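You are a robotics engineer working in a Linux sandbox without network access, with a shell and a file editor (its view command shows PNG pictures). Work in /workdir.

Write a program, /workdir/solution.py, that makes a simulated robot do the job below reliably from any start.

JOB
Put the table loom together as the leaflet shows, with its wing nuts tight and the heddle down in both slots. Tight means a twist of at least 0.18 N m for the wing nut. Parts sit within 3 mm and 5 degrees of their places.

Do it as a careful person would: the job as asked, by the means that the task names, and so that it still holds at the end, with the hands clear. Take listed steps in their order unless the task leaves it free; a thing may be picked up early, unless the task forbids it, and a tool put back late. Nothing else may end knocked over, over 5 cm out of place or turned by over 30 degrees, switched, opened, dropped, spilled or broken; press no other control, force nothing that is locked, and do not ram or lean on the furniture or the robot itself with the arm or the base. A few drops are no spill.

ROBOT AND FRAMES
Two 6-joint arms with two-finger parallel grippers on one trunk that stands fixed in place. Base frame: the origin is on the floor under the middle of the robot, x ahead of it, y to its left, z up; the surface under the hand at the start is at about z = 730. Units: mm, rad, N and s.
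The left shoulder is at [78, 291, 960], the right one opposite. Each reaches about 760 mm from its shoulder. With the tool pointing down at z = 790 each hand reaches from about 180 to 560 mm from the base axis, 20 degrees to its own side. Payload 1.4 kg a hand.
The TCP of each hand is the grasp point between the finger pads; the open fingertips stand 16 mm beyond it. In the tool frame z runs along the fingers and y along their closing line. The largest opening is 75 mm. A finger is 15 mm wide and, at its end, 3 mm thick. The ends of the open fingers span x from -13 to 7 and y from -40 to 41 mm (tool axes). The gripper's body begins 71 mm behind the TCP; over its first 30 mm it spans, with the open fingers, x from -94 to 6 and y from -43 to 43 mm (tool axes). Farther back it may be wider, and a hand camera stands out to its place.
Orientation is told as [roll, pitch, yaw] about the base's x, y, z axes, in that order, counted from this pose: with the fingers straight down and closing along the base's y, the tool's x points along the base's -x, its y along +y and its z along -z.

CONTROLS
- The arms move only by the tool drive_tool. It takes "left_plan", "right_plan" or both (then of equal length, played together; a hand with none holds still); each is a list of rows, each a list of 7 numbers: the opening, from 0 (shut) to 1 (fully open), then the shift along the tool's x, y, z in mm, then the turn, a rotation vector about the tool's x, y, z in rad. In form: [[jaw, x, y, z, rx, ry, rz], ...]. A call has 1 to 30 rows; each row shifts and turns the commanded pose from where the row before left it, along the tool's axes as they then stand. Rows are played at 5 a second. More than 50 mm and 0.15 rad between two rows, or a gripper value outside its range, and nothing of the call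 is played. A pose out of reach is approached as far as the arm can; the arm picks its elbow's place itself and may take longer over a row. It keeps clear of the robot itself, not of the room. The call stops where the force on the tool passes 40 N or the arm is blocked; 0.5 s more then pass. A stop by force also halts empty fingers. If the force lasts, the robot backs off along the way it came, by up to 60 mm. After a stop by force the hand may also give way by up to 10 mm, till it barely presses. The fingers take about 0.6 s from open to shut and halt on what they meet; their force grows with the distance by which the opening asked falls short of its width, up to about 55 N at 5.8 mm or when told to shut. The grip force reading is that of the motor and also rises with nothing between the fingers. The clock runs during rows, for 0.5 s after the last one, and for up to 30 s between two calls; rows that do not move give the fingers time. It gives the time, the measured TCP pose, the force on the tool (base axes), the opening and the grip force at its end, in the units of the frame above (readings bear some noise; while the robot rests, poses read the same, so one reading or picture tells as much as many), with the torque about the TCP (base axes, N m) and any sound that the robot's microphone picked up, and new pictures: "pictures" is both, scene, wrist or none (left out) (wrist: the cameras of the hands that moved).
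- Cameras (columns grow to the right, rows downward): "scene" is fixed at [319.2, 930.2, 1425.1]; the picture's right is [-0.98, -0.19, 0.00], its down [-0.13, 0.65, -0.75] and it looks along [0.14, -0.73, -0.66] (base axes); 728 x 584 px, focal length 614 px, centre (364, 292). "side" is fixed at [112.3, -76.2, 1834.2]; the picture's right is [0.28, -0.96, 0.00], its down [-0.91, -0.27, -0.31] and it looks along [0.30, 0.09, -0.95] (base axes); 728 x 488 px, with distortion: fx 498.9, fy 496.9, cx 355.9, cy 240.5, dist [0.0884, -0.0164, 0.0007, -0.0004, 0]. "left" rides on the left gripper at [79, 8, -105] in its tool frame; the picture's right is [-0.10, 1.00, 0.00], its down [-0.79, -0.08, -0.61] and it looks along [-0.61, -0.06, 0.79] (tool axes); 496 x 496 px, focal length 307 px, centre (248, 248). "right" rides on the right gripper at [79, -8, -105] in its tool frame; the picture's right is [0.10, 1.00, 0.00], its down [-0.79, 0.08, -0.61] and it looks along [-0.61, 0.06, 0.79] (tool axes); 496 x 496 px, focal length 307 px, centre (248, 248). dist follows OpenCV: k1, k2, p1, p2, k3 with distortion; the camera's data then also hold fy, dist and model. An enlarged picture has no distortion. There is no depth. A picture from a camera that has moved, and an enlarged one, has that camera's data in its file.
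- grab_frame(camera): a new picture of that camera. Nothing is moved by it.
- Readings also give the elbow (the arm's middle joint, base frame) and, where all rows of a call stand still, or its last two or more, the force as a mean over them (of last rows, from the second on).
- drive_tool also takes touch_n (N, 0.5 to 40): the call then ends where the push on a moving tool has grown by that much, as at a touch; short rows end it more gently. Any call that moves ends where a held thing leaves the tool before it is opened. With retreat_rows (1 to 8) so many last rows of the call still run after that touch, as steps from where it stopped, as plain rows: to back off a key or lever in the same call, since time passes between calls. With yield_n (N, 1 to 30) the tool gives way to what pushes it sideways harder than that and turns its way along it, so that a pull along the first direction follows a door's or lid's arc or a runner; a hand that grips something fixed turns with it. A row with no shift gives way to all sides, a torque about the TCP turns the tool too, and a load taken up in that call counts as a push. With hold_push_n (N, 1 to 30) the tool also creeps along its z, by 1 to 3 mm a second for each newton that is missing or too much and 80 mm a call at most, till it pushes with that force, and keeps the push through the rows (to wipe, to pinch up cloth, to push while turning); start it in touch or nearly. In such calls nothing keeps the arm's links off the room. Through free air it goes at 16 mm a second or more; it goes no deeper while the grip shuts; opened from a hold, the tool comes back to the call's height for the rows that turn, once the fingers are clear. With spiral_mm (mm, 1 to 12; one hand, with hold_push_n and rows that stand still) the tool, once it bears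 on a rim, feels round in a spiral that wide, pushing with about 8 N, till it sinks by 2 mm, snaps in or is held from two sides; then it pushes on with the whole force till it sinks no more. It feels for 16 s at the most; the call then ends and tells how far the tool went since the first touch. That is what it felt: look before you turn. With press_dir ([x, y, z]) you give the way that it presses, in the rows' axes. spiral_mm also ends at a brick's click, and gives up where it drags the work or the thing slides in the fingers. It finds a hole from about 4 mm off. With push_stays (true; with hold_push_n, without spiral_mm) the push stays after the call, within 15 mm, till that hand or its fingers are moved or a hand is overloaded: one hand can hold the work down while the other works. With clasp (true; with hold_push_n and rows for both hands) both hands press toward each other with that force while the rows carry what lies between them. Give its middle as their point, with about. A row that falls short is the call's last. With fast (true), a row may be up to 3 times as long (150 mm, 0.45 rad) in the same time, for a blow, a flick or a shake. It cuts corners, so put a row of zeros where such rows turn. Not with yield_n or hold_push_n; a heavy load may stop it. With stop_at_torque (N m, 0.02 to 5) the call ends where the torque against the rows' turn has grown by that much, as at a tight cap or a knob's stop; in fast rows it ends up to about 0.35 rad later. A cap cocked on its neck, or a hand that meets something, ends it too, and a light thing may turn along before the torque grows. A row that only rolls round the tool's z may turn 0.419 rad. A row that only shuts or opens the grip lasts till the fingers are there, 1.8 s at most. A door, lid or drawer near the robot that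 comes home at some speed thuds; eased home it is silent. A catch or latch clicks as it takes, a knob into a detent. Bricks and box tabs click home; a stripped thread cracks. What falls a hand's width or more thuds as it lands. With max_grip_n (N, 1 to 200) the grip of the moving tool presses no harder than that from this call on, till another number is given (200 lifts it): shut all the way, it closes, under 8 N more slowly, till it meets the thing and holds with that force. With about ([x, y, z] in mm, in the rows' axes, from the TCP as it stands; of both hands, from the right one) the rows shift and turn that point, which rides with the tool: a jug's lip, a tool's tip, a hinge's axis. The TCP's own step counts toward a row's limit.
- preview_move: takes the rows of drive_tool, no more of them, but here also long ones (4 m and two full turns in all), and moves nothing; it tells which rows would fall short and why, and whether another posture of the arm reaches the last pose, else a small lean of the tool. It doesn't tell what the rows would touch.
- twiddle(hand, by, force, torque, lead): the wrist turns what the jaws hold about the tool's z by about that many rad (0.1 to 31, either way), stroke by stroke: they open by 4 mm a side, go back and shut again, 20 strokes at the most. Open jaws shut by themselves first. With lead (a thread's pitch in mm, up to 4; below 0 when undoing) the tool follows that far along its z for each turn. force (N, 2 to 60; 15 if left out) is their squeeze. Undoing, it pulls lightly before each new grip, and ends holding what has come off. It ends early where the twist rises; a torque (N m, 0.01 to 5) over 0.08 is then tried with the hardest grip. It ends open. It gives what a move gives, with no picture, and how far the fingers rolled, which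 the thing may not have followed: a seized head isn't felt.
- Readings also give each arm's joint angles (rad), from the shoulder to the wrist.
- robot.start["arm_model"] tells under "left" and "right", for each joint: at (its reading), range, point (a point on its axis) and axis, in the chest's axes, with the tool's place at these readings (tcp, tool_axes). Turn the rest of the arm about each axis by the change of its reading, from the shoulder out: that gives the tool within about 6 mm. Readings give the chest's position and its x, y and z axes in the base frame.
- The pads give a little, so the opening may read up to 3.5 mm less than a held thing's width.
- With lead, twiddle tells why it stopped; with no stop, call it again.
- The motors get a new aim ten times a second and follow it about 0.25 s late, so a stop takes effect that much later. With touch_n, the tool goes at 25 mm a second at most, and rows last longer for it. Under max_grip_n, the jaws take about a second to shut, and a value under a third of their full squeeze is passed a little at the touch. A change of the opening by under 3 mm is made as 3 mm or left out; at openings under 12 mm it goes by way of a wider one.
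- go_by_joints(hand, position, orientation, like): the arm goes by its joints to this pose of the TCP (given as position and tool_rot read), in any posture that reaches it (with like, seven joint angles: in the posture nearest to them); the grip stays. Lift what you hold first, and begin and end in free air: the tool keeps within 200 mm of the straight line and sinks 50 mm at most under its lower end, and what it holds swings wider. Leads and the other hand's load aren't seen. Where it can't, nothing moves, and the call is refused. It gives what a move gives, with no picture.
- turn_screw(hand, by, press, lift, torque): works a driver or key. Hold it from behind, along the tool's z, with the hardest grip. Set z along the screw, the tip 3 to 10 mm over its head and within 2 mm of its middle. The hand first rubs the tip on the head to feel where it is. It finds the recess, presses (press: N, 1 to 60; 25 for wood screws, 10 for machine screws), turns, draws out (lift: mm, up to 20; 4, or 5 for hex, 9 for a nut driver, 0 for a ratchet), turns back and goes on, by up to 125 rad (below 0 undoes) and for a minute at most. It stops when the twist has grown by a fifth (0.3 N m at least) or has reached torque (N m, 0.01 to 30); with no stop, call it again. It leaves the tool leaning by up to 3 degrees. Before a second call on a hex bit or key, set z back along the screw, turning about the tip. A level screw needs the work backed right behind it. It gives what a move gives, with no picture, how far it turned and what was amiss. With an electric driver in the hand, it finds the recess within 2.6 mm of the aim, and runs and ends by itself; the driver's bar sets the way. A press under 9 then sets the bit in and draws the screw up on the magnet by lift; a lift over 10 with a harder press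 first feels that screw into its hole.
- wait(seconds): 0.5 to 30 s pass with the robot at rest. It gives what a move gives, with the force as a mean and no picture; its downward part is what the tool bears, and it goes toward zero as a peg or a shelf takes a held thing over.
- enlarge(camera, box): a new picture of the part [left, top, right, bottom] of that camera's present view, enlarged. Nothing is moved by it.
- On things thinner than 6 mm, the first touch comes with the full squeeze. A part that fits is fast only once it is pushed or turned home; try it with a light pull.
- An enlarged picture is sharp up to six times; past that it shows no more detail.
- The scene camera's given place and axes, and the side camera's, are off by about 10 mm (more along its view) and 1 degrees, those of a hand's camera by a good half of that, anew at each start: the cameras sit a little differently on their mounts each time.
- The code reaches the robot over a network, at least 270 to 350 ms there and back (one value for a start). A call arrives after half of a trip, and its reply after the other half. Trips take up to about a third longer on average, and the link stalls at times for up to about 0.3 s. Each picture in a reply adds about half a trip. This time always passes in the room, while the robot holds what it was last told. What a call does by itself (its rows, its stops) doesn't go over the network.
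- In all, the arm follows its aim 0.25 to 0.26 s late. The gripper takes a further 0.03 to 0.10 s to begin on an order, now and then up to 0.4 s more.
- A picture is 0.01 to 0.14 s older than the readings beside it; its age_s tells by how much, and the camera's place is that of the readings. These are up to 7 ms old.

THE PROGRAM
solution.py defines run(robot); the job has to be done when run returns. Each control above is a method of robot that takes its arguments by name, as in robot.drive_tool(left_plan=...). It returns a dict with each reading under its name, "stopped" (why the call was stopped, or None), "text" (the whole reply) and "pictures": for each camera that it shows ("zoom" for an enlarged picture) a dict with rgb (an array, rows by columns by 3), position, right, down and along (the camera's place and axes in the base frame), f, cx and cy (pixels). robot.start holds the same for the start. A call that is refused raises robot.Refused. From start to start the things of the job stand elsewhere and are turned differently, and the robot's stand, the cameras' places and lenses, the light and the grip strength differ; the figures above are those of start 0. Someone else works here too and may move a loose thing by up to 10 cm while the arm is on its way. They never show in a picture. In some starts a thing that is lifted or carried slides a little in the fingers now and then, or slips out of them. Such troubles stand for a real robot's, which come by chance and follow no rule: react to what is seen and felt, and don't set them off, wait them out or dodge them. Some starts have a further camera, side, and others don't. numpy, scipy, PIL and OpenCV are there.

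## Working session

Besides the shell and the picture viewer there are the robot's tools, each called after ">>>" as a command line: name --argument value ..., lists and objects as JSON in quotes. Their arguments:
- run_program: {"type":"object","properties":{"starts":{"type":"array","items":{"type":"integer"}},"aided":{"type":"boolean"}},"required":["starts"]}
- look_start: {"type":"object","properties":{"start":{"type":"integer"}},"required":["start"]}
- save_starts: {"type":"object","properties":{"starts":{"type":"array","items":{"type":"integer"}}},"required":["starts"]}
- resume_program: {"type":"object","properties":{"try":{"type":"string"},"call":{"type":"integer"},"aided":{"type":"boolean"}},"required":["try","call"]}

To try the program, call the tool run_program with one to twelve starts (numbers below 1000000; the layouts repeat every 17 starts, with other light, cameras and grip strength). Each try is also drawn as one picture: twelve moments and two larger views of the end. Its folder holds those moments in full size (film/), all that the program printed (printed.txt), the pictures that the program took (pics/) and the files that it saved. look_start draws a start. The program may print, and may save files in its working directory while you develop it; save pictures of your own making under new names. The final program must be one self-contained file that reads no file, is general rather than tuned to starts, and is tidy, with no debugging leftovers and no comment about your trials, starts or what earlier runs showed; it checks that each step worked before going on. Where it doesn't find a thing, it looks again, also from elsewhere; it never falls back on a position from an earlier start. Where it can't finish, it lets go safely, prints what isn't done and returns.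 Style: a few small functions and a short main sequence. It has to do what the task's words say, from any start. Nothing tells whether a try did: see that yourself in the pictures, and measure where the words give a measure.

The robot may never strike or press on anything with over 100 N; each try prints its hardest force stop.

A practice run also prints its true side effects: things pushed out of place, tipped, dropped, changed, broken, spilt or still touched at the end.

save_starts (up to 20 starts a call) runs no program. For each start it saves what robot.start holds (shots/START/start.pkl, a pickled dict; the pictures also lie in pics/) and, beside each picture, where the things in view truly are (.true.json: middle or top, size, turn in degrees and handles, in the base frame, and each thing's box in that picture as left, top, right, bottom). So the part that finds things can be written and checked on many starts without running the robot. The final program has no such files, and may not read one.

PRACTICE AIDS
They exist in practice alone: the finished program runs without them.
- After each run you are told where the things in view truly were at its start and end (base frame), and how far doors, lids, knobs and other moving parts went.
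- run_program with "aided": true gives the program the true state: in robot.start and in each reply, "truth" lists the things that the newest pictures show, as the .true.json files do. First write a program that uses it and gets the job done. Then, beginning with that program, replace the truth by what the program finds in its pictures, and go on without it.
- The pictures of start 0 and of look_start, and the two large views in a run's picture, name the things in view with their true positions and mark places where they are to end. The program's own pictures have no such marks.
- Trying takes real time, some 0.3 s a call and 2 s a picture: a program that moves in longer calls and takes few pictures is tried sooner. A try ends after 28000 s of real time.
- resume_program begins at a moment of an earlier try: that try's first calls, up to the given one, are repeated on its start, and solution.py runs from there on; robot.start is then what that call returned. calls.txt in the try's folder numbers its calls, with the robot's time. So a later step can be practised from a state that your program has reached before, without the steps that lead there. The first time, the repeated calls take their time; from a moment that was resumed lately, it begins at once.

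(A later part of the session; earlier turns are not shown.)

```bash
cd /workdir; cat src/h_bench.py src/i_plan.py
```

```text
# ---------------------------------------------------------------- the bench

SURVEY = [(215, 400, 1000, 0), (370, 400, 1020, 0.1), (430, 370, 1060, 0.45),
          (430, 130, 1060, 0.45), (360, 130, 1010, 0.1), (215, 130, 1000, 0)]
BED_VIEWS = [(330, 0, 0), (290, 1.3, 0), (300, 0, 0.5), (360, -0.6, 0.2), (290, -1.3, 0)]
CRUISE = TABLE + 118


def raised(T, z):
    return shift(z=z) @ T


def flat(T, z=TABLE):
    return shift(*T[:2, 3], z, yaw_of(T))


def turns(count):
    return np.array([shift(yaw=2 * PI * i / count) for i in range(count)])


def reachable(arm, X):
    """X, moved level as far as is needed to bring it into reach and clear of the robot."""
    inward = (arm.chain.foot - X[:3, 3])[:2]
    for _ in range(50):
        q = arm.joints(X)
        if q[2] < arm.chain.straight() + 0.2 or q[3] > arm.limits()[1][3] - 0.06:
            X = shift(*(4 * np.sign(q[1]) * inward / norm(inward))) @ X
        elif arm.leeway(X) < 6:
            X = shift(4) @ X
        else:
            break
    return X


def aimed(arm, target, distance, turn, lean, roll=0.0):
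    """A tool pose from which the camera has the target in the clear part of its picture."""
    out = target - arm.chain.foot
    R = rot((0, 0, np.arctan2(out[1], out[0]) + turn)) @ rot((0, -lean, 0)) @ rot((0, 0, roll)) @ DOWN
    return frame(target - R @ (arm.lens[:3, 3] + distance * np.array([-0.34, 0, 0.94])), R)


def top_pose(arm, target, distance, roll, lean):
    """The steepest pose in reach for a look at the target, or None."""
    poses = (aimed(arm, target, distance, 0, lean + more, roll) for more in np.arange(0, 1.0, 0.1))
    return next((X for X in poses if arm.slack(X) > 0.08), None)


def side_pose(arm, T, other=None):
    """The best pose for a look at the long side of a part at T, clear of the other arm, or None."""
    target = T[:3, 3] + (0, 0, 20)
    body = np.vstack([other.bones(other.q) + (0, 0, z) for z in (-100, -50, 0, 50)]) if other else np.zeros((1, 3))

    def worth(X):
        ray = (X @ arm.lens)[:3, 3] - target
        gap = min(cdist(arm.bones(q), body).min() for q in np.linspace(arm.q, arm.joints(X), 6))
        return abs(ray @ T[:3, 1]) / norm(ray) - norm(ray) / 1500 + min(0, gap - 165) / 60

    poses = [aimed(arm, target, *way) for way in product(range(300, 550, 60), np.arange(-4, 5) / 4, (0, 0.2, 0.4, 0.6))]
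    best = max((X for X in poses if arm.slack(X) > 0.1 and arm.leeway(X) > 10 and X[0, 3] > 150), key=worth, default=None)
    note("side pose", arm.side, None if best is None else (worth(best), best[:3, 3].round(), cdist(arm.bones(arm.joints(best)), body).min(), (apply(inv(T), (best @ arm.lens)[:3, 3])).round()))  #dbg
    return best if best is not None and worth(best) > -0.15 else None


def home(arm):
    side = np.sign(arm.chain.foot[1])
    return tool_pose((200, 430 * side, 1000), 0.6 * side)


def cruise(arm, X, load=()):
    """Goes to X over everything on the table. The load is given as points in the tool frame."""
    points = np.vstack([*hand_shape(75, True).solids, *load])

    def high(T):
        return reachable(arm, raised(T, max(0, CRUISE - apply(T, points)[:, 2].min())))

    for _ in range(3):
        start = arm.pose(arm.goal)
        a, b = arm.joints(high(start)), arm.joints(high(X))
        across = [arm.joints(high(arm.pose(q))) for q in np.linspace(a, b, int(np.abs(b - a).max() / 0.085) + 2)]
        if arm.follow(arm.straight(start, high(start), 25) + across[1:] + arm.straight(high(X), X, 25)):
            return arm.trim()
        if arm.reply["stopped"]:
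            break
        if norm((arm.pose() - X)[:3, 3]) < 20:
            return
    raise Trouble("the arm was stopped on its way")


def look(arm, T=None, half=None):
    """A view from where the arm is; with T, an enlarged one that reaches half mm around T."""
    if T is None:
        return View(arm, arm.snap())
    x, y, z = apply(inv(arm.pose() @ arm.mount()), T[:3, 3])
    size = np.clip(arm.optics["f"] * half / z, 42, 248)
    u = np.clip(np.array([x, y]) / z * arm.optics["f"] + 248, size, 496 - size)
    return View(arm, arm.snap(np.r_[u - size, u + size]))


class Part:
    """A thing on the table: its kind, its pose, and its seat on the bed once it is there."""

    def __init__(self, kind, pose):
        self.kind, self.seat, self.tight, self.on_stand = kind, None, False, kind == "heddle"
        self.moves = self.tightenings = 0
        self.lay(kind, pose)

    def lay(self, form, pose):
        """Notes how the part lies. Its form is its kind, or else the fallen one of that kind."""
        self.form, self.shape, self.pose, self.fallen = form, SHAPES[form], pose, form != self.kind
        self.symmetry = 1 if self.fallen else 16 if form == "riser" else 2

    def update(self, T):
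        """Of the poses that look the same as T, takes the one nearest to the old one."""
        change = yaw_of(self.pose) - yaw_of(T)
        self.pose = flat(T, T[2, 3]) @ shift(yaw=change - wrap(change, 2 * PI / self.symmetry) * (self.form != "riser"))


class Bench:
    """The arms and all that is known about the things in front of them."""

    def __init__(self, robot):
        self.arms = [Arm(robot, "left"), Arm(robot, "right")]
        self.parts, self.bed = [], Part("bed", np.eye(4))
        self.loom, self.bare, self.mishaps, self.phantoms = self.bed.shape, None, [], []
        self.busy, self.carried = None, None  # the arm at work; the plan for what it holds
        self.watcher = None  # the other arm, while it looks on

    def loose(self, *kinds):
        return [p for p in self.parts if p.seat is None and p.kind in (kinds or COUNTS)]

    def seated(self, *kinds):
        return [p for p in self.parts if p.seat is not None and p.kind in (kinds or COUNTS)]

    def things(self, *but):
        """Shape, pose and a margin of doubt for the bed, the parts and the heddle's stand."""
        stands = [(SHAPES["stand"], flat(p.pose), 1.0) for p in self.parts if p.on_stand and p not in but]
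        return stands + [(p.shape, p.pose, 1.0) for p in (self.bed, *self.parts) if p not in but]

    def set_bed(self, T):
        self.bed.pose = flat(T)
        for part in self.seated():
            part.pose = self.bed.pose @ part.seat

    def fix(self, part, seat):
        """Notes that a part is in a seat, or with None that it is not. Firm ones serve as landmarks."""
        part.seat = seat
        self.set_bed(self.bed.pose)
        firm = [(p.shape, p.seat) for p in self.seated("shuttle", "riser", "rail", "beam", "block")]
        self.loom = joined([(self.bed.shape, np.eye(4)), *firm])

    def lose(self, part):
        self.parts.remove(part)
        self.phantoms.append(part)
        self.fix(part, None)
        raise Trouble(f"the {part.kind} is not where it should be")

    def doubt(self, arm, X):
        """What speaks against a pose: the mishaps that the arm has had in or near it."""
        return sum(2 * np.exp(-(norm((X - M)[:2, 3]) / 40) ** 2 - (norm(rotvec(inv(M) @ X)) / 0.4) ** 2)
                   for other, M in self.mishaps if other is arm)

    def park(self, arm):
        self.travel(arm, home(arm))
        self.busy = None

    def travel(self, arm, X):
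        """Goes to X once the other arm is out of the way."""
        watcher, self.watcher = self.watcher, None
        if watcher:
            cruise(watcher, home(watcher))
        if self.busy not in (None, arm):
            self.park(self.busy)
        self.busy = arm
        cruise(arm, X, [apply(self.carried.held, self.carried.part.shape.skin)] if self.carried else [])

    def watch(self, T):
        """Has the idle arm look on from the side at the long part that goes to T, if there is room for it."""
        arm = next(arm for arm in self.arms if arm is not self.busy)
        X = side_pose(arm, T, self.busy)
        if X is not None:
            self.watcher, arm.jaw = arm, 1.0
            cruise(arm, X)

    def views(self, arm, poses):
        found = []
        for X in poses:
            if X is not None:
                self.travel(arm, reachable(arm, X))
                found.append(look(arm))
        return found

    def survey(self, arm, attempt):
        """Views of an arm's half of the table; each attempt takes them from somewhat elsewhere."""
        side, ahead, aside = np.sign(arm.chain.foot[1]), 25 - 25 * np.cos(2 * attempt), 30 * np.sin(1.2 * attempt)
        arm.jaw = 1.0
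        return self.views(arm, [tool_pose((x + ahead, y * side + 50 + aside, z), 0, tilt) for x, y, z, tilt in SURVEY])

    def circle_bed(self, arm, ways):
        return self.views(arm, [top_pose(arm, self.bed.pose[:3, 3] + (0, 0, 18), *way) for way in ways])

    def spot_bed(self, views):
        """Finds the bed by its colours, turned as nearly as before as its outline allows."""
        kind = "loom" if self.seated("rail") else "bed top"
        spots = candidates(kind, views, TABLE, 1)
        if not spots:
            raise Trouble("the bed is not found")
        T = spots[0][0]
        if self.bare is not None:
            T = T @ shift(yaw=PI / 2 * round((yaw_of(self.bed.pose) - yaw_of(T)) / (PI / 2)))
        return flat(fit(views, SHAPES[kind], T, (20, 20, 1, 0.004, 0.004, 0.2), None, (), (30, 24, 18, 12), LOOKS[kind][0])[0])

    def calibrate(self, views):
        """Calibrates the arms and their cameras on the bare bed, and so finds its exact pose."""
        hands = []
        for arm in self.arms:
            own = [v for v in views if v.arm is arm]
            arm.white = white_of(own)
            hands += [s for _, s in sorted(map(hand_sight, own), key=lambda r: -r[0])[:2]]
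        self.set_bed(self.spot_bed(views))
        views = views + [view for arm in self.arms[::-1] for view in self.circle_bed(arm, BED_VIEWS)]
        for ways in (turns(4)[:2], turns(1), turns(1)):
            sights, bed = max(((bed_sights(views, T), T) for T in self.bed.pose @ ways), key=lambda r: len(r[0]))
            if len(sights) < 6:
                raise Trouble("the bed is not found")
            bed = adjust(self.arms, bed, sights, hands)
            for view in views:
                view.update()
            self.set_bed(facing(views, bed))
            note("bed", self.bed.pose[:2, 3], 57.3 * yaw_of(self.bed.pose), len(sights))  #dbg
        if min(sum(view.arm is arm for view, *_ in sights) for arm in self.arms) < 4:
            raise Trouble("a camera does not show the bed well enough")

    def see_loom(self, views, hiding=()):
        """The bed's pose as these views show it, with their small errors of height and tilt, or None."""
        others = [*((p.shape, p.pose, 1.5) for p in self.seated("nut", "heddle")), *hiding]
        T, quality, _ = search(views, self.loom, self.bed.pose, (4, 4, 3, 0.012, 0.012, 0.012), (12, 12, 0, 0, 0, 0.024),
                               frame(views[0].tool[:3, 3]), others)
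        note("   bed", quality, untwist(inv(self.bed.pose) @ T) * DEG)  #dbg
        record("locate", self, views, hiding=[(o[1]) for o in hiding], result=T, quality=quality)  #dbg
        if quality < 0.3:  #dbg
            show(views[0], [(self.loom, T)])  #dbg
        return T if quality > 0.3 else None

    def locate(self, views, hiding=()):
        T = self.see_loom(views, hiding)
        if T is None:
            raise Trouble("the bed is not where it was")
        self.set_bed(T)
        return T

    def refind_bed(self, views):
        """Finds the bed again, near its last place or else where its colours are."""
        view = best_views(views, "bed", self.bed.pose, 1)
        spread, span = (12, 12, 5, 0.02, 0.02, 0.06), (16, 16, 0, 0, 0, 0.07)
        fits = [search(view, self.loom, T, spread, span) for T in (self.bed.pose, self.spot_bed(views))]
        self.set_bed(max(fits, key=lambda r: r[2])[0])
        self.locate(view)

    def gather(self, views):
        """Finds the parts that are missing: on the table, else on the bed, and nuts also on the beams."""
        def cover(parts, margin=0):
            return silhouette([(p.shape, p.pose) for p in parts], GRID, margin)

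        for least, level in product((0.38, 0.2), (0, 20, 68)):
            wanted = {kind: count - sum(p.kind == kind for p in self.parts) for kind, count in COUNTS.items()}
            area = (1 - silhouette(self.things(self.bed), GRID, 0)) * (cover([self.bed]) == (level > 0))
            if level == 68:
                wanted, area = {"nut": wanted["nut"]}, cover(self.seated("beam"), 14) * (1 - cover(self.seated("nut")))
            self.parts += [Part(*found) for found in find(views, wanted, area, TABLE + level, least, self.phantoms)]
        for nut, at in product(self.loose("nut"), BOLTS):
            on_bed = inv(self.bed.pose) @ nut.pose
            if norm(on_bed[:3, 3] - (*at, 68)) < 7:
                self.fix(nut, shift(*at, 72, yaw_of(on_bed)))

    def explore(self, attempt):
        """Looks the table over for the bed, the loose parts and bare places."""
        for arm in self.arms:
            self.park(arm)
        views = [view for arm in self.arms for view in self.survey(arm, attempt)]
        if self.bare is None:
            self.calibrate(views)
        else:
            views += self.circle_bed(self.busy, BED_VIEWS[:3])
            self.refind_bed(views)
        self.parts = [p for p in self.parts if p.pose[2, 3] > TABLE + 15 or p.fallen or (p.kind == "heddle" and not p.on_stand)]
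        self.gather(views)
        table = overhead(views, "table", GRID, TABLE) - overhead(views, "edge", GRID, TABLE) / 2
        self.bare = np.maximum(cv2.GaussianBlur(table, (0, 0), 1) > 0.45, silhouette(self.things(), GRID, 22))
        cv2.imwrite(f"bare{attempt}.png", np.uint8(self.bare * 255 - 100 * silhouette(self.things(), GRID, 0)))  #dbg


# ---------------------------------------------------------------- choosing grasps

SEATS = {  # the leaflet's steps: places on the bed, and the height above them at which a part engages
    "shuttle": ([shift(0, -39, 20)], 14),
    "riser": ([shift(*at, 20) for at in BOLTS], 59),
    "rail": ([shift(105 * a, 0, 34, PI / 2) for a in SIDES], 45),
    "beam": ([shift(0, 85 * a, 52) for a in SIDES], 27),
    "nut": ([shift(*at, 74) for at in BOLTS], 5),
    "block": ([shift(105 * a, 0, 52, PI / 2) for a in SIDES], 14),
    "heddle": ([shift(0, 0, 30)], 14),
}
GRIPS = {  # height of the pinch, and its offsets toward the camera, the best first
    "shuttle": (7, (20, 0, -20)), "riser": (6, (0,)), "rail": (8, (25, 40, 10, -15)), "beam": (7, (36, 50, 15, -20, -50)),
    "nut": (5.5, (0,)), "wing": (15.5, (14,)), "block": (18, (0,)), "heddle": (60, (48, 65)),
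    "fallen shuttle": (20, (0, 25, -25)), "fallen rail": (19.5, (36, -36)), "fallen beam": (21, (0, 30, -30)),
    "fallen riser": (12, (0,)), "fallen nut": (5.5, (0,)), "fallen block": (11, (0,)),
}
TILTS = (0, 0.15, 0.3, 0.45, 0.6, -0.2, -0.4)
STEEP = (0.75, 0.88)
LEANS = (0.15, -0.15, 0.3, -0.3, 0.45, -0.45, 0.6, -0.6)
PINCH = shift(1, 0, -10)


class Grasp:
    """Where the tool is in a part's frame, how wide and deep it takes the part, and how awkward that is."""

    def __init__(self, kind, offset, tilt, yaw, lean):
        skin = SHAPES[kind].skin[SHAPES[kind].skin[:, 2] > GRIPS[kind][0] - 4.5]
        G = shift(-offset, 0, GRIPS[kind][0], yaw) @ frame(R=rot((lean, 0, 0))) @ tool_pose((0, 0, 0), 0, tilt) @ PINCH
        self.width, self.least = np.ptp(apply(inv(G), skin)[:, 1]), 0.8 * np.ptp(skin[:, 1])
        self.opening = min(75, self.width + {"heddle": 36, "wing": 16, "fallen beam": 24}.get(kind, 20))
        wide, shut = ([apply(G, tip)[:, 2].min() for tip in hand_shape(round(gap)).solids[:2]] for gap in (self.opening, self.width))
        self.pose, self.depth = raised(G, max(0, 1.2 - min(wide))), skin[:, 2].max() - max(1.2, min(wide))
        self.dip = max(0, 1.2 - min(wide)) - max(0, 1.2 - min(shut))  # leaning fingers can go deeper as they close
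        self.bite = SHAPES[kind].solids[0][:, 2].max() - max(shut) - max(0, 1.2 - min(shut))
        self.cost = 0.15 * GRIPS[kind][1].index(offset) + 1.5 * abs(tilt) + 6 * abs(lean) + abs(np.sin(2 * yaw)) + 0.2 * abs(yaw)
        self.cost = {"heddle": self.cost / 3.5, "wing": 3 + self.cost / 5}.get(kind, self.cost)  # these need slack above all
        self.settled = self  # leaning pads may turn the part flat against them
        if lean and kind != "wing":
            self.settled = Grasp(kind, offset, tilt, yaw, 0)


@cache
def grasps(kind, rough):
    """The grasps of a kind. Rough ones only serve to move a part about on the table."""
    small = SHAPES[kind].radius < 60
    yaws = [0, PI / 2] if kind == "block" else [0]
    if rough and kind in ("nut", "block"):
        yaws += [step * PI / 8 for step in (1, -1, 2, -2, 3, -3)]
    tilts, leans = TILTS + STEEP * rough, LEANS[:4 if small else None] * rough
    if kind == "heddle":  # it has no other place to stand, and the camera must see its end
        tilts, leans = TILTS[:4], LEANS
    elif "fallen" in kind:
        yaws, leans = [0, PI], ()
    found = [Grasp(kind, *way) for way in product(GRIPS[kind][1], tilts, yaws, (0, *leans))]
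    found = [grasp for grasp in found if grasp.bite > 3]
    if rough and kind == "nut":  # the pads lie along the slanting edges of the nearer wing, which reaches farthest
        found += [Grasp("wing", 14, tilt, side * PI / 2 + yaw, -side * lean)
                  for tilt, side, yaw, lean in product(STEEP, SIDES, (0, 0.2, -0.2), (0.58, 0.66))]
    return found


def ease(arm, X, rise):
    """The arm's slack at X and that far above it; ample slack counts no more than enough."""
    slack = arm.slack(X)
    return slack if slack < 0 else min(slack, arm.slack(raised(X, rise)), (arm.leeway(X) - 4) / 100, 0.3)


def strain(slack):
    return np.log(0.3 / slack)


def room(X, gap, things):
    """The least distance between the hand at X and the table or a thing."""
    hand = hand_shape(round(gap), True)
    return min([apply(X, hand.skin)[:, 2].min() - TABLE + 1, *(clearance(hand, X, *t[:2]) for t in things)])


class Plan:
    """An arm, a grasp, and the poses in which a part is taken up and put down."""

    def __init__(self, arm, part, grasp, source, target, cost):
        self.arm, self.part, self.grasp, self.source, self.target, self.cost = arm, part, grasp, source, target, cost
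        self.gripped = self.held = None  # the part's pose in the tool frame: when it was taken, and as last seen

    def to(self, target, cost):
        return Plan(self.arm, self.part, self.grasp, self.source, target, self.cost + cost)

    def ease(self, pose, rise):
        return min(ease(self.arm, pose @ grasp.pose, rise) for grasp in {self.grasp, self.grasp.settled})

    def has_room(self, bench, pose, more=()):
        things = [*bench.things(self.part), (self.part.shape, pose), *more]
        return room(raised(pose, 3) @ self.grasp.pose, self.grasp.opening, things) > 3.5


def takes(bench, part, pose, rough=False):
    """The ways in which an arm reaches the part at that pose, without a target yet; the best first."""
    found = []
    for arm, grasp, turn in product(bench.arms, grasps(part.form, rough), turns(part.symmetry)):
        slack = ease(arm, pose @ turn @ grasp.pose, 10) if distance(arm, pose) < 800 else 0
        if slack > 0.02:
            found.append(Plan(arm, part, grasp, pose @ turn, None,
                              grasp.cost + 0.4 * strain(slack) + bench.doubt(arm, pose @ turn @ grasp.pose)))
    return sorted(found, key=lambda p: p.cost)


def direct_plan(bench, part, pose, seat):
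    """The best way to bring a part from that pose to a seat in one go, or None."""
    targets = bench.bed.pose @ seat @ turns(16 if part.kind in ("riser", "nut") else 2)
    found, tried = [], set()
    for take in takes(bench, part, pose):
        if found and take.cost > found[0].cost:
            break
        if (take.arm, take.grasp) not in tried and take.has_room(bench, take.source):
            tried.add((take.arm, take.grasp))
            slacks = [take.ease(T, SEATS[part.kind][1] + 14) for T in targets]
            plans = [take.to(T, 0.05 * abs(take.arm.joints(X)[5]) + 0.6 * strain(slack) + bench.doubt(take.arm, X))
                     for T, X, slack in zip(targets, targets @ take.grasp.pose, slacks) if slack > 0.05]
            found += islice((p for p in sorted(plans, key=lambda p: p.cost) if p.has_room(bench, p.target)), 1)
            found.sort(key=lambda p: p.cost)
    return found[0] if found else None


def free_spots(bench, part, avoid=()):
    """Poses in which the part would lie on bare table, clear of everything else."""
    taken, spots = np.maximum(1 - bench.bare, silhouette([*bench.things(part), *avoid], GRID, 8)), []
    for yaw in np.arange(8) * PI / 8:
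        blocked = cv2.filter2D(taken, -1, footprint(part.shape, yaw, 18))[::8, ::8]
        spots += [shift(x, y, TABLE, yaw + half) for x, y, _ in GRID[::8, ::8][blocked < 2] for half in (0, PI)]
    return spots


def distance(arm, T):
    return norm((T[:3, 3] - arm.chain.foot)[:2])


def drop_spots(bench, take, spots, user):
    """The spots at which a taken part can be put down, those handiest for the next user first."""
    spots = sorted(spots, key=lambda T: abs(distance(user, T) - 370) + 0.5 * abs(distance(take.arm, T) - 400))
    return (T for T in spots if distance(take.arm, T) < 700 and take.ease(T, 25) > 0.12 and take.has_room(bench, T))


def service(arm, kind, place):
    """The arm's slack when it puts a part in at that place with the best of the plainer grasps."""
    return max(ease(arm, place @ turn @ grasp.pose, SEATS[kind][1] + 14) - grasp.cost / 20
               for grasp, turn in product(grasps(kind, False), turns(2)) if grasp.cost < 1.2)


def relay_plan(bench, part, seat, avoid=()):
    """The best way to move a part to a free spot from which its seat is easier to reach, or None."""
    place = bench.bed.pose @ seat
    user = max(bench.arms, key=lambda arm: service(arm, part.kind, place) - distance(arm, place) / 1e4)
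    spots, found = free_spots(bench, part, avoid) if part.kind != "heddle" else [], []
    for take in islice((t for t in takes(bench, part, part.pose, True) if t.has_room(bench, t.source)), 4):
        for T in islice(drop_spots(bench, take, spots, user), 0, 30, 3):
            onward = direct_plan(bench, part, T, seat)
            found.append(take.to(T, (onward.cost if onward else 1.5 + distance(user, T) / 100) - take.ease(T, 25)))
    return min(found, key=lambda p: p.cost, default=None)


def righting_plan(bench, part):
    """The best way to put a fallen part down so that it drops onto its base, or else just at a handier spot, or None."""
    spots, (side, _, _, most) = free_spots(bench, part), FALLS[part.kind]
    ways = [take for take in takes(bench, part, part.pose, True) if take.has_room(bench, take.source)]
    for roll, take in product((0.7 * most, most, side), ways):
        tipped = raised(rolled(part.kind, roll), 5 * (roll < side)) @ inv(rolled(part.kind))
        if room(raised(tipped, TABLE) @ take.grasp.pose, take.grasp.opening, ()) > 1:
            for T in drop_spots(bench, take, [spot @ tipped for spot in spots], take.arm):
                return take.to(T, 0)
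    return None
```

```bash
cd /workdir; cat src/j_work.py
```

```text
# ---------------------------------------------------------------- picking and placing

def spot(view, form, shape, guess, span, others):
    """Seeks a lying part within span mm of a guess, and of where its colour is. Gives pose, quality and score."""
    spread = (0.6 * span, 0.6 * span, 0.1 if shape is SHAPES["heddle"] else 4, 0.001, 0.001, 0.25)
    return max((search([view], shape, X, spread, (span, span, 0, 0, 0, 4 / shape.radius), None, others)
                for X in (guess, match(form, [view], guess, others)[0])), key=lambda r: r[2])


def inspect(bench, arm, part):
    """Measures a lying part from where the arm is, unless other things hide it. A poor fit may mean that it has tipped."""
    others, view, shape = bench.things(part), look(arm), part.shape
    shown, whole = (outline(view, shape, part.pose, hiding)[1].sum() for hiding in (others, ()))
    if shown < 0.4 * whole or (view.rgb[:300].max(2) < 12).mean() > 0.3:  # the robot's own body may darken the lens
        note("hidden", part.kind)  #dbg
        return
    shape, fits = SHAPES["heddle on stand"] if part.on_stand else shape, []
    for z, span in (0, 8), (-10, 8), (10, 8), (0, 32):  # at full stretch the arm's place is less sure
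        fits.append(spot(view, part.form, shape, raised(part.pose, z), span, others))
        T, quality, _ = max(fits, key=lambda r: r[2])
        if quality > (0.35 if distance(arm, part.pose) < 560 else 0.5):
            break
    small = shape.radius < 60
    close = look(arm, T, shape.radius + 15) if small else view

    def refined(shape, X):
        return fit([close], shape, X, (5, 5, 3, 0.001, 0.001, 0.25), None, others, (8, 6, 4, 3, 2, 2, 1.5)[0 if small else 4:])[:2]

    X, sharp = refined(shape, T) if small else (T, quality)
    note("inspect", part.form, (T - part.pose)[:3, 3], (X - part.pose)[:3, 3], 57.3 * wrap(yaw_of(X) - yaw_of(part.pose), PI), quality, sharp)  #dbg
    show(close, [(shape, X)], others); record("inspect", bench, [view, close], kind=part.kind, form=part.form, pose=part.pose, result=X, quality=quality, sharp=sharp)  #dbg
    if sharp < 0.55 and part.kind in FALLS:
        form = part.kind if part.fallen else "fallen " + part.kind
        Y, rival = max((refined(SHAPES[form], spot(view, form, SHAPES[form], part.pose @ turn, 10, others)[0])
                        for turn in turns(8 if small else 2)), key=lambda r: r[1])
        note("rival", form, (Y - part.pose)[:3, 3], 57.3 * yaw_of(Y), rival)  #dbg
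        if rival > max(0.42, sharp + 0.1):
            show(close, [(SHAPES[form], Y)], others)  #dbg
            part.lay(form, flat(Y, part.pose[2, 3]))
            raise Trouble(f"the {part.kind} has tipped over")
    if max(quality, sharp) < 0.3:
        bench.lose(part)
    part.update(X if sharp > 0.25 else T)


def stroke(arm, X, depth):
    """Rises, comes straight down on X and goes on by depth. Alike strokes meet alike friction."""
    here, top = arm.pose(arm.goal), reachable(arm, raised(X, 14))
    a, b = (reachable(arm, raised(T, max(top[2, 3], here[2, 3]) - T[2, 3])) for T in (here, top))
    path = arm.straight(here, a, 6) + arm.straight(a, b, 12) + arm.straight(b, top, 9) + [arm.joints(top)]
    arm.follow(path + arm.straight(top, X, 4) + arm.straight(X, raised(X, -depth), 3))


def count_move(part):
    part.moves += 1
    if part.moves > 6:
        raise Trouble(f"the {part.kind} gets no nearer to its place")


def hover(bench, plan):
    """Brings the open fingers to just above the part, correcting by sight. Gives the arm's lag there, in free air."""
    arm, part, grasp, lag = plan.arm, plan.part, plan.grasp, np.zeros(3)
    part.pose, arm.jaw = plan.source, 1.0
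    bench.travel(arm, reachable(arm, raised(part.pose @ grasp.pose, grasp.depth + 45)))
    inspect(bench, arm, part)
    arm.jaw = grasp.opening / 75
    for _ in range(3):
        stroke(arm, reachable(arm, frame(lag) @ raised(part.pose @ grasp.pose, grasp.depth + 18)), 8)
        lag = np.clip(lag + 0.8 * (arm.miss() - lag), -25, 25)
        inspect(bench, arm, part)
        note("hover", (part.pose @ grasp.pose - arm.pose())[:3, 3] + (0, 0, grasp.depth + 10), arm.miss(), "F", arm.reply[arm.side + "_force"])  #dbg
        if norm((part.pose @ grasp.pose - arm.pose())[:2, 3]) < 7:
            break
    return lag


def reach_for(bench, plan):
    """Brings the open fingers down around the part, correcting by sight."""
    arm, part, grasp = plan.arm, plan.part, plan.grasp
    aim = lag = hover(bench, plan)
    level = max(part.pose[2, 3], plan.source[2, 3] - 3)
    for _ in range(4):
        stroke(arm, frame(aim) @ raised(part.pose @ grasp.pose, grasp.depth), grasp.depth)
        short = (arm.pose() - part.pose @ grasp.pose)[2, 3] - 1.5  # the table may stop the fingertips early
        part.pose = raised(part.pose, np.clip(short, 0, max(0, level + 6 - part.pose[2, 3])) * (part.kind != "heddle"))
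        inspect(bench, arm, part)
        miss = (part.pose @ grasp.pose - arm.pose())[:3, 3]
        note("at grasp", miss, arm.miss(), "F", arm.reply[arm.side + "_force"])  #dbg
        if norm(miss[:2]) < 1.8 + part.shape.radius / 50 and abs(miss[2]) < 3:
            return
        aim = np.clip(aim + 0.8 * (arm.miss() - aim), lag - (8, 8, max(2, lag[2])), lag + (8, 8, 15))
    if norm(miss) > 6:
        raise Trouble(f"the hand does not get at the {part.kind}")


def pick(bench, plan):
    """Takes the part and lifts it."""
    arm, part, grasp = plan.arm, plan.part, plan.grasp
    note("PLAN", part.kind, arm.side, part.pose[:2, 3].round(), plan.target[:3, 3].round(), plan.grasp.cost, plan.cost, "call", arm.robot.n, "t", time.time() % 10000)  #dbg
    count_move(part)
    reach_for(bench, plan)
    if grasp.dip > 1:
        arm.jaw = (grasp.width + 4) / 75
        arm.move(raised(arm.pose(arm.goal), -grasp.dip - 3), step=3)
    miss = untwist(inv(arm.pose()) @ part.pose @ grasp.pose)
    plan.gripped = plan.held = twist(miss * (1, 0, 1, 0, 1, 0)) @ inv(grasp.pose)
    arm.grip(0, 200 if grasp.settled is grasp or part.shape.radius > 60 else 10)
    note("gripped", arm.gap, grasp.width)  #dbg
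    if arm.gap < grasp.least:
        let_go(bench, arm, grasp.opening)
        raise Trouble(f"the fingers have missed the {part.kind}")
    bench.carried, part.on_stand = plan, False
    arm.move(reachable(arm, raised(part.pose @ grasp.pose, 35)), step=6)
    arm.grip(0)
    note("lifted", arm.gap)  #dbg
    settle(plan)


def settle(plan):
    """Tells by the finger gap whether the carried part is still there, and whether it has turned flat against the pads."""
    if plan.arm.gap < 1.5:
        raise Trouble(f"the {plan.part.kind} is not in the hand")
    if plan.arm.gap < plan.grasp.settled.width + 0.3 and plan.grasp is not plan.grasp.settled:
        plan.gripped = plan.held = plan.gripped @ plan.grasp.pose @ inv(plan.grasp.settled.pose)
        plan.grasp = plan.grasp.settled


def see_held(plan):
    """Measures the carried part in the hand, where it may have slid. Gives the views."""
    settle(plan)
    arm, kind, shape = plan.arm, plan.part.kind, plan.part.shape
    views = [look(arm)]
    tool = views[0].tool
    pivot = tool @ inv(PINCH)
    if shape.radius < 60:
        views.append(look(arm, tool @ plan.held, shape.radius + 25))
    else:
        pivot[:3, :3] = (tool @ plan.gripped)[:3, :3]
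    spread, span = (3, 0.7, 2, 0.015, 0.04, 0.015), (5 if shape.radius < 60 else 12, 1, 4, 0, 0.06, 0)
    if kind == "nut":  # it may turn between the pads
        spread, span = spread[:5] + (0.25,), span[:5] + (0.4,)
    elif kind == "heddle":  # seen edge-on, it shows only how it lies across the hand
        spread, span = (0.1, 0.7, 0.1, 0.003, 0.001, 0.015), (0, 1, 0, 0, 0, 0)
    T, quality, _ = search(views, shape, tool @ plan.gripped, spread, span, pivot)
    note("   held", quality, untwist(inv(tool) @ T @ plan.grasp.pose) * DEG, arm.gap)  #dbg
    plan.held = inv(tool) @ T
    return views


def see_from_side(bench, plan, bed):
    """Has the watcher measure how far the carried part has slid and pitched in the hand."""
    shape, tool = plan.part.shape, plan.arm.pose()
    view, hand = look(bench.watcher, raised(bed, 70), 170), hand_shape(round(plan.arm.gap), True)
    loom = bench.see_loom([view], [(shape, tool @ plan.held, 8.0), (hand, tool, 8.0)])
    if loom is not None:
        tool = loom @ inv(bed) @ tool
        pivot = frame((tool @ inv(PINCH))[:3, 3], (tool @ plan.held)[:3, :3])
        T, quality, _ = search([view], shape, tool @ plan.held, (8, 0.1, 4, 0.001, 0.06, 0.001), (18, 0, 8, 0, 0.14, 0),
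                               pivot, [(hand, tool, 2.0), (bench.loom, loom, 0.0)])
        note("   side", quality, untwist(inv(tool @ plan.held) @ T) * DEG)  #dbg
        show(view, [(shape, T), (bench.loom, loom), (hand, tool)], [(shape, T, 0.0), (hand, tool, 0.0)]); record("side", bench, [view], kind=plan.part.kind, held=plan.held, tool=tool, loom=loom, result=T, quality=quality, gap=plan.arm.gap)  #dbg
        if quality > 0.3:
            plan.held = inv(tool) @ T
            plan.gripped = plan.gripped @ twist(untwist(inv(plan.gripped) @ plan.held) * (1, 0, 1, 0, 1, 0))


def measure(bench, plan):
    """Measures the carried part in the hand and the bed. Gives the bed's pose as the hand's camera sees it now."""
    views = see_held(plan)
    shape, T = plan.part.shape, views[0].tool @ plan.held
    bed = bench.locate(views, [(shape, T, 2.0)])
    show(views[-1], [(shape, T), (bench.loom, bed)], [(shape, T, 0.0)])  #dbg
    record("measure", bench, views, kind=plan.part.kind, gripped=plan.gripped, held=plan.held, grasp=plan.grasp.pose, target=plan.target, result=bed)  #dbg
    if bench.watcher:
        see_from_side(bench, plan, bed)
    return bed


def heights(part, T):
    """The heights of the part's two ends when it is at T."""
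    return apply(T, np.outer(SIDES, (max(0, part.shape.skin[:, 0].max() - 17), 0, 0)))[:, 2]


def press_home(plan, place):
    """Slides a part down its bolts or pins; where it sticks, eases it and rocks it a little. Gives the height left."""
    arm, held = plan.arm, plan.held
    for attempt in range(4):
        here = inv(place) @ arm.pose() @ held
        rock = twist(np.r_[0, 0, 0, np.cos(2.4 * attempt), np.sin(2.4 * attempt) / 2, 0] * 0.012 * attempt)
        over = place @ shift(*here[:2, 3] / 2, here[2, 3] + 4 * (attempt > 0), yaw_of(here) / 2) @ rock
        if attempt:
            arm.move(over @ inv(held), step=3)
        arm.move(raised(over, place[2, 3] - over[2, 3] - 6) @ inv(held), step=4, touch_n=14)
        left = heights(plan.part, inv(place) @ arm.pose() @ held).max()
        note("home", attempt, untwist(inv(place) @ arm.pose() @ held) * DEG, "F", arm.reply[arm.side + "_force"], bool(arm.reply["stopped"]))  #dbg
        if left < 3.5 + 1.5 * attempt:
            break
    return left


def approach(bench, plan, gate, height):
    """Carries the part to that height over a gate on the bed. Gives the gate's pose as the camera sees it."""
    aside = shift(35 * (plan.part.shape.radius < 60))
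    bench.travel(plan.arm, reachable(plan.arm, raised(bench.bed.pose @ gate @ inv(plan.held) @ aside, height)))
    if plan.part.kind == "heddle":
        bench.watch(bench.bed.pose @ raised(gate, 30))
    return measure(bench, plan) @ gate


def thread(bench, plan, seat):
    """Lowers the carried part in strokes until its holes take the bolts or pins, and slides it home. True if it went.

    Where it comes to rest on their tips instead, that height tells the camera's error of depth.
    """
    arm, part, rests, top = plan.arm, plan.part, [], -1.2
    depth = SEATS[part.kind][1]
    gate = raised(seat, depth)
    aim = approach(bench, plan, gate, 60)
    stroke(arm, raised(aim @ inv(plan.held), 20), 13)  # ends in free air, and so shows how the arm lags
    note("lag", arm.miss())  #dbg
    aim = frame(np.clip(arm.miss(), -9, 9)) @ aim
    for attempt in range(18):
        if attempt == 2 and part.shape.radius > 60:
            bench.watch(bench.bed.pose @ gate)
            measure(bench, plan)
        used = plan.held
        stroke(arm, aim @ inv(used), 13)
        if part.kind == "nut" and arm.gap < 1.5:  # a thread that has caught draws the nut out of the fingers
            return True
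        bed = measure(bench, plan)
        tool = inv(bed @ gate) @ arm.pose()
        here, off = tool @ plan.held, untwist(tool @ used)
        height = heights(part, here).max()
        note("stroke", part.kind, attempt, untwist(here) * DEG, heights(part, here), "F", arm.reply[arm.side + "_force"], "err", true_error(bench, bed))  #dbg
        if height < top - min(5.0, 0.6 * depth):
            if norm(here[:2, 3]) < 5 and (height > top - 8.3 if part.kind == "nut" else press_home(plan, bed @ seat) < 0.4 * depth):
                return True
        elif height < 5:
            rests.append(height)
            top = sorted(rests)[len(rests) // 2]
        ray = here[:3, 3] - (tool @ arm.mount())[:3, 3]
        bias = ray[:2] / min(ray[2], -0.7 * norm(ray)) * top * (part.shape.radius < 60 and bool(rests))
        x, y, turn = 0.7 * max(0, attempt - 1) ** 0.5 * np.cos(attempt * np.array([2.4, 2.4, 1.0]) - (0, PI / 2, 0))
        aim = aim @ shift(*((x, y) + bias - off[:2]), 0, turn / 250 - off[5])
    return False


def hang(bench, plan, seat):
    """Lowers the heddle between the blocks and into their slots, lining it up at each stage. True if it went."""
    arm, gate, ears, stage = plan.arm, raised(seat, SEATS["heddle"][1]), shift(z=50), 0
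    aim = approach(bench, plan, gate, 85) @ ears
    for attempt in range(24):
        (level, depth), used = ((72, 13), (30, 13), (0, 12), (-16, 1))[stage], plan.held
        stroke(arm, raised(aim @ inv(used @ ears), level), depth)
        tool = inv(measure(bench, plan) @ raised(gate @ ears, level - depth)) @ arm.pose()
        here, off = tool @ plan.held @ ears, untwist(tool @ used @ ears)
        rests, miss = heights(plan.part, here).max() > 7, norm(here[:2, 3] * (1.4, 1)) - attempt / 20
        note("stroke heddle", level, untwist(here) * DEG, heights(plan.part, here), "F", arm.reply[arm.side + "_force"], "err", true_error(bench, inv(tool @ inv(arm.pose())) @ inv(raised(gate @ ears, level - depth))))  #dbg
        if stage > 1 and not rests and abs(here[0, 3]) < 1.2 + attempt / 20:
            return True
        aim = aim @ twist(-0.8 * off * (1, stage < 3, stage == 0, 0, stage == 0, stage < 3))
        if rests:
            stage -= stage in (1, 3)
        elif miss < 2 or stage == 2:
            stage = min(stage + 1, 3)
    return False


def let_go(bench, arm, opening, back=0):
    """Opens the fingers, draws them back along their length by so many mm, and lifts them."""
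    arm.move(raised(arm.pose(), -1), step=3)
    arm.grip(opening)
    bench.carried = None
    if back:
        arm.move(reachable(arm, arm.pose() @ shift(z=-back)), step=4)
    arm.move(reachable(arm, raised(arm.pose(), 45)), step=8)


def glances(bench, arm, part):
    """Views of a part: one from where the arms are, then one from the side with each arm."""
    arm.grip(75)
    yield look(bench.watcher, part.pose, 170) if bench.watcher else look(arm)
    for other in sorted(bench.arms, key=lambda other: other is not arm):
        X = side_pose(other, part.pose)
        if X is not None:
            bench.travel(other, X)
            yield look(other, part.pose, 170)


def misfit(bench, view, part):
    """The pose of a part relative to its seat as the view shows it, or None if it is not seen there."""
    bed, others = bench.see_loom([view]), bench.things(part)
    if bed is None:
        return None
    place = bed @ part.seat
    if part.kind == "heddle":
        T, quality, _ = search([view], part.shape, place, (4, 0.5, 4, 0.01, 0.04, 0.004), (8, 0, 15, 0, 0.1, 0), None, others)
    else:
        fits = [(*fit([view], part.shape, raised(place, z), (2, 2, 2, 0.02, 0.02, 0.03), None, others, (6, 4, 3, 2, 1.5))[:2], z)
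                for z in np.arange(0, SEATS[part.kind][1] + 5, 8)]
        T, quality, _ = max(fits, key=lambda r: r[1] - 0.1 * (r[2] > 0))
    note("misfit", part.kind, quality, untwist(inv(place) @ T) * DEG, view.arm.robot.near(place, part.kind))  #dbg
    show(view, [(part.shape, T)], others); record("misfit", bench, [view], kind=part.kind, seat=part.seat, result=T, quality=quality)  #dbg
    bench.set_bed(bed)
    return inv(place) @ T if quality > 0.35 else None


def sits(part, off):
    if part.kind == "heddle":
        return abs(off[0, 3]) < 2.2 and heights(part, off).max() < 4
    return heights(part, off).max() < 4 + SEATS[part.kind][1] / 10 and norm(off[:2, 3]) < 4


def check(bench, arm, part):
    """Looks whether a part sits in its seat. If most views deny it, the part counts as loose again."""
    good, askew = 0, []
    for off in (misfit(bench, view, part) for view in glances(bench, arm, part)):
        if off is not None:
            good, askew = good + sits(part, off), askew + [off] * (not sits(part, off))
        if good > len(askew):
            return
    if not askew:
        bench.lose(part)
    if good < len(askew):
        bench.fix(part, None)
        part.pose = flat(part.pose @ askew[-1], (part.pose @ askew[-1])[2, 3])


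def fit_in(bench, plan):
    """Carries out a plan whose target is a seat."""
    arm, part, seat = plan.arm, plan.part, inv(bench.bed.pose) @ plan.target
    pick(bench, plan)
    if not (hang if part.kind == "heddle" else thread)(bench, plan, seat):
        arm.move(raised(arm.pose(), 30), step=5)
        raise Trouble(f"the {part.kind} does not go on")
    bench.fix(part, seat)
    let_go(bench, arm, plan.grasp.opening)
    if part.kind != "nut":
        check(bench, arm, part)


def put_down(bench, target):
    """Sets the carried part on the table. A fallen one that is tipped up there drops onto its base."""
    plan = bench.carried
    arm, part = plan.arm, plan.part
    bench.travel(arm, reachable(arm, raised(target @ inv(plan.held), 25)))
    see_held(plan)
    target = target @ shift(yaw=yaw_of(inv(target) @ arm.pose() @ plan.held))
    stroke(arm, raised(target @ inv(plan.held), 3), 10)
    note("down", untwist(inv(target) @ arm.pose() @ plan.held) * DEG, "F", arm.reply[arm.side + "_force"])  #dbg
    T, tipped = arm.pose() @ plan.held, target[2, 2] < 0.9
    part.pose, level = flat(T, max(target[2, 3], T[2, 3])), TABLE if tipped else target[2, 3]
    if tipped:
        part.lay(part.kind, flat(T @ rolled(part.kind)))
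    let_go(bench, arm, plan.grasp.opening, 25 * tipped)
    inspect(bench, arm, part)
    part.pose = flat(part.pose, level)
    note("TRUE", arm.robot.near(part.pose, part.kind))  #dbg


def relay(bench, part, seat, avoid=()):
    """Moves a part to a better place on the table, or sets a fallen one up."""
    plan = righting_plan(bench, part) if part.fallen else relay_plan(bench, part, seat, avoid)
    if plan is None:
        rake(bench, part)
    else:
        pick(bench, plan)
        put_down(bench, plan.target)
```

```bash
cd /workdir; cat src/k_nuts.py src/l_far.py
```

```text
# ---------------------------------------------------------------- tightening

FORK, WIDE, HALF_TURN = 19.0, 48.0, PI + 0.15
FORK_SLANTS = [(0, 0), (0.12, 0), (0.24, 0), (0, -0.1), (0.2, 0.1), (0, -0.2), (0.2, 0.2), (0.1, -0.28)]  # tilt and lean
TIGHT, FIRM = 0.26, 0.33  # N m beyond the wrist's own friction: the least that counts, and what is aimed at


class Fork:
    """A way to swing a hand half a turn about a nut, with a fingertip on each side of its hub."""

    def __init__(self, arm, nut, tilt, lean):
        out = nut - arm.chain.foot
        heading = np.arctan2(out[1], out[0])
        self.arm, self.nut, self.tilt, self.idle = arm, nut, tilt, [0.08] * 3
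        self.lean = rot(lean * np.array([np.sin(heading), -np.cos(heading), 0] if lean > 0 else [0, -1, 0]))
        self.first, self.last = heading + HALF_TURN / 2, heading - HALF_TURN / 2
        self.slack = min(ease(arm, self.pose(h, 11), 0) for h in np.linspace(self.first, self.last, 9))

    def pose(self, heading, rise, turn=0.0):
        return shift(*self.nut + (0, 0, rise), turn) @ frame(R=self.lean) @ tool_pose((0, 0, 0), heading, self.tilt) @ PINCH

    def swing(self, end, gap, **options):
        """Sets the fingers to a gap and turns them to a heading; wide ones keep higher. True if not stopped."""
        arm, middle = self.arm, (self.first + self.last) / 2
        start = middle + wrap(yaw_of(frame(R=self.lean.T) @ arm.pose(arm.goal) @ frame(R=DOWN)) - middle)
        arm.jaw, rise = gap / 75, 12 if gap == FORK else 21
        path = [arm.joints(self.pose(h, rise)) for h in np.linspace(start, end, int(abs(end - start) / 0.22) + 2)]
        return arm.follow(path, swing=0.27, fast=True, **options)

    def spin(self, wings):
        """Runs the nut down by up to half a turn. Tells how much speaks for its being snug, from 0 to 1."""
        lag = wrap(wings - self.first, PI)
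        if abs(lag) > 0.7:
            self.swing(self.first - (-0.2 - lag) % PI, WIDE)
        if not self.swing(self.last, FORK, stop_at_torque=0.2):
            return 1.0 if "torque" in str(self.arm.reply["stopped"]) else 0.65
        self.idle.append(self.arm.reply[self.arm.side + "_wrist_torque"][2])
        return float(self.torque() > 0.13)

    def wrench(self, wings):
        """Pinches the nut across its wing tips and turns it in small steps until it is firm. Gives the torque."""
        arm, start = self.arm, self.last + 0.35 + (wings + PI / 2 - self.last - 0.35) % PI
        self.swing(start, WIDE)
        arm.move(self.pose(start - 0.3, 9.5, 0.3), step=4)
        arm.grip(0)
        span, peak = arm.gap, 0.0
        for turn in np.linspace(0.15, -0.45, 5):
            arm.move(self.pose(start - 0.3, 9.5, turn))
            note("  step", turn, self.torque(), arm.gap, arm.miss(), arm.reply[arm.side + "_force"])  #dbg
            peak = max(peak, self.torque() * (arm.gap > 25))
            if peak > FIRM or arm.gap < span - 0.5:
                break
        return peak

    def torque(self):
        return self.arm.reply[self.arm.side + "_wrist_torque"][2] - np.median(self.idle)


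def best_fork(bench, nut):
    """The most upright fork with ample slack, or else the one with the most."""
    forks = []
    for (tilt, lean), arm in product(FORK_SLANTS, sorted(bench.arms, key=lambda arm: distance(arm, frame(nut)))):
        fork = Fork(arm, nut, tilt, lean)
        forks.append((fork.slack - bench.doubt(arm, fork.pose(fork.first, 0)) / 30, fork))
        if forks[-1][0] > 0.14:
            break
    return max(forks, key=lambda r: r[0])[1]


def see_nut(bench, view, nut):
    """Measures a nut on its bolt. Gives its pose as the view shows it, or None if it is not seen there."""
    bed = bench.locate([view])
    T, quality, _ = max((fit([view], nut.shape, X, (0.4, 0.4, 2, 0.001, 0.001, 0.3), reaches=(4, 3, 2, 1.5))
                         for X in bed @ nut.seat @ turns(16)[:8]), key=lambda r: r[1])
    show(view, [(nut.shape, T), (bench.loom, bed)], [(nut.shape, T, 0.0)]); record("nut", bench, [view], seat=nut.seat, result=T, quality=quality)  #dbg
    note("nut", quality, (inv(bed) @ T)[2, 3] - 68, 57.3 * yaw_of(T), view.arm.robot.near(T, "nut"))  #dbg
    if quality > 0.33:
        nut.seat = shift(*nut.seat[:2, 3], np.clip((inv(bed) @ T)[2, 3], 68, 74), yaw_of(inv(bed) @ T))
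        return bed @ nut.seat


def tighten(bench, nut):
    """Runs a nut down with the fingers as a fork around its wings, then wrenches it until the wrist feels it tight."""
    nut.tightenings += 1
    fork = best_fork(bench, apply(bench.bed.pose, (*nut.seat[:2, 3], 68)))
    arm, snug, torques = fork.arm, 0.0, [0.0]
    note("TIGHTEN", arm.side, fork.tilt, np.arccos(fork.lean[2, 2]), fork.slack, "call", arm.robot.n)  #dbg
    arm.jaw = WIDE / 75
    bench.travel(arm, reachable(arm, raised(fork.pose(fork.first, 21), 35)))
    for step in range(40):
        seen = see_nut(bench, look(arm), nut)
        if seen is None or max(torques) > FIRM or sum(t > TIGHT for t in torques) > 1 or len(torques) > 5:
            break
        fork.nut, height = seen[:3, 3], nut.seat[2, 3] - 68
        if step == 0:
            stroke(arm, fork.pose(fork.first, 33), 12)
        elif snug >= 1:
            torques.append(fork.wrench(yaw_of(seen)))
            snug = float(torques[-1] > 0.1)
        else:
            snug += fork.spin(yaw_of(seen)) * (height < 2.5) + 0.35 * (height < 0.5)
        note(" turn", snug, arm.miss(), "T", fork.torque(), arm.gap, "t", time.time() % 10000, "call", arm.robot.n)  #dbg
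        fork.swing(fork.first, WIDE)
        arm.trim()
    nut.tight = max(torques) > TIGHT and nut.seat[2, 3] < 70.5
    if not nut.tight:
        bench.mishaps.append((arm, arm.pose()))
    arm.move(reachable(arm, raised(arm.pose(), 40)), step=10)
    if seen is None and all(see_nut(bench, view, nut) is None for view in glances(bench, arm, nut)):
        bench.lose(nut)


# ---------------------------------------------------------------- what lies too far

def rake(bench, part):
    """Draws a part that no grasp reaches nearer, with the flat of the shut fingers laid on its top."""
    def laid(hold):
        return frame(part.pose[:3, 3] + (0, 0, part.shape.skin[:, 2].max() + 8.5)) @ hold

    def worth(hold):
        return min(100 * arm.slack(laid(hold)), room(laid(hold), 0, bench.things(part)) - 3)

    arm = min(bench.arms, key=lambda a: distance(a, part.pose))
    heading = np.arctan2(*(part.pose[:3, 3] - arm.chain.foot)[1::-1])
    hold = max((tool_pose((0, 0, 0), heading + 0.3 * side, tilt) @ shift(yaw=-side * PI / 2) @ shift(8, 0, 5)
                for tilt, side in product(np.arange(0.9, 1.3, 0.025), SIDES)), key=worth)
    count_move(part)
    if worth(hold) < -5:
        raise Trouble(f"the {part.kind} is out of reach")
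    note("RAKE", part.kind, arm.side, distance(arm, part.pose), hold[:3, 2], hold[:3, 3], arm.slack(laid(hold)), worth(hold), "call", arm.robot.n)  #dbg
    bench.travel(arm, reachable(arm, raised(laid(hold), 50)))
    arm.grip(0)
    inspect(bench, arm, part)
    stroke(arm, reachable(arm, raised(laid(hold), 28)), 8)
    inspect(bench, arm, part)
    X = frame(np.clip(arm.miss(), -9, 9)) @ laid(hold)
    note("lag", arm.miss())  #dbg
    stroke(arm, X, 5)
    note("laid", (arm.pose() - laid(hold))[:3, 3], "F", arm.reply[arm.side + "_force"]); show(look(arm), [(part.shape, part.pose)])  #dbg
    arm.move(shift(-75 * np.cos(heading), -75 * np.sin(heading), -5) @ X, step=3)
    note("drawn", (arm.pose() - laid(hold))[:3, 3], "F", arm.reply[arm.side + "_force"]); show(look(arm), [(part.shape, part.pose)])  #dbg
    part.pose = flat(frame((arm.pose() - laid(hold))[:3, 3]) @ part.pose)
    arm.move(raised(arm.pose(), 40), step=6)
    note("TRUE", arm.robot.all())  #dbg
    inspect(bench, arm, part)
    part.pose = flat(part.pose)


def within_reach(bench, bed, slack):
    """Whether, with the bed at that pose, the long parts can be put in and the nuts turned."""
    places = [(kind, bed @ seat) for kind in ("beam", "rail", "shuttle") for seat in SEATS[kind][0]]
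    return (all(any(service(arm, *place) > slack for arm in bench.arms) for place in places)
            and all(best_fork(bench, apply(bed, (*at, 68))).slack > slack for at in BOLTS))


def tow(bench, at, way):
    """Hooks a finger behind a bolt and tows the bed that way."""
    def hook(heading, tilt):
        return tool_pose(apply(bench.bed.pose, (*at, 42)), np.arctan2(way[1], way[0]) + heading, tilt) @ shift(5)

    def worth(arm, *how):
        return min(ease(arm, frame(t * way) @ hook(*how), 0) for t in (0, 1.5)) + min(0, room(hook(*how), 12, things) - 8)

    things = bench.things(bench.bed)
    arm, *how = max(product(bench.arms, (PI / 2, -PI / 2), (0, 0.2, -0.2)), key=lambda w: worth(*w))
    note("TOW", at, way, arm.side, how, worth(arm, *how), "call", arm.robot.n)  #dbg
    arm.jaw = 40 / 75
    bench.travel(arm, reachable(arm, raised(hook(*how), 70)))
    bench.locate([look(arm)])
    stroke(arm, raised(hook(*how), 20), 20)
    arm.grip(12)
    goal, aim = frame(way) @ hook(*how), np.zeros(3)
    for _ in range(4):
        arm.move(frame(aim) @ goal, step=5)
        note("towed", (goal - arm.pose())[:3, 3], "F", arm.reply[arm.side + "_force"])  #dbg
        aim = np.clip(aim + 0.8 * (goal - arm.pose())[:3, 3], -40, 40)
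    let_go(bench, arm, 40)
    bench.set_bed(frame(way / 2) @ bench.bed.pose)
    arm.jaw = 1.0
    views = bench.circle_bed(arm, [(400, 0, 0)])
    bench.set_bed(fit(views, SHAPES["bed top"], bench.bed.pose, (20, 20, 1, 0.004, 0.004, 0.2), None, (), (30, 30, 24, 18, 12, 8), "pale")[0])
    bench.locate(views)
    note("bed now", bench.bed.pose[:2, 3], 57.3 * yaw_of(bench.bed.pose)); show(views[0], [(bench.loom, bench.bed.pose)])  #dbg


def bring_bed(bench):
    """If need be, tows the bed until a hand can swing about each of its bolts."""
    def sweep(goal):
        return [(bench.bed.shape, between(start, goal, t) @ shift(yaw=yaw)) for t, yaw in ((0.5, 0.1), (0.5, -0.1), (1, 0))]

    def in_way(goal):
        return [p for p in bench.loose() if any(clearance(*s, p.shape, p.pose) < 12 for s in sweep(goal))]

    start = bench.bed.pose
    if bench.seated() or within_reach(bench, start, 0.07):
        return
    shifts = sorted(product(range(-120, 50, 10), range(-100, 101, 20)), key=norm)
    goals = list(islice((T for T in (shift(*s) @ start for s in shifts) if within_reach(bench, T, 0.13)), 8))
    if not goals:
        raise Trouble("the bed's bolts are out of reach")
    goal = min(goals, key=lambda T: norm((T - start)[:2, 3]) + sum(p.shape.radius for p in in_way(T)))
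    note("bed goal", goal[:2, 3], [p.kind for p in in_way(goal)])  #dbg
    for part in in_way(goal):
        relay(bench, part, SEATS[part.kind][0][0], sweep(goal))
    for _ in range(8):
        ways = [apply(goal, (*at, 0)) - apply(bench.bed.pose, (*at, 0)) for at in BOLTS]
        at, way = max(zip(BOLTS, ways), key=lambda w: norm(w[1]) + w[1] @ bench.bed.pose[:3, :2] @ w[0] / 135)
        tow(bench, at, way * min(1, 40 / norm(way)))
        if within_reach(bench, bench.bed.pose, 0.08):
            return
    raise Trouble("the bed does not come near enough")


def clear_around(bench):
    """Moves away the nuts and blocks that the finished frame would wall in."""
    walls = [(SHAPES[kind], bench.bed.pose @ seat) for kind in ("rail", "beam", "nut") for seat in SEATS[kind][0]]
    for part in bench.loose("nut", "block"):
        if not bench.seated() and norm((part.pose - bench.bed.pose)[:2, 3]) < 250:
            if not any(take.has_room(bench, take.source, walls) for take in takes(bench, part, part.pose)):
                relay(bench, part, SEATS[part.kind][0][0], [(bench.bed.shape, shift(-40) @ bench.bed.pose)])
```

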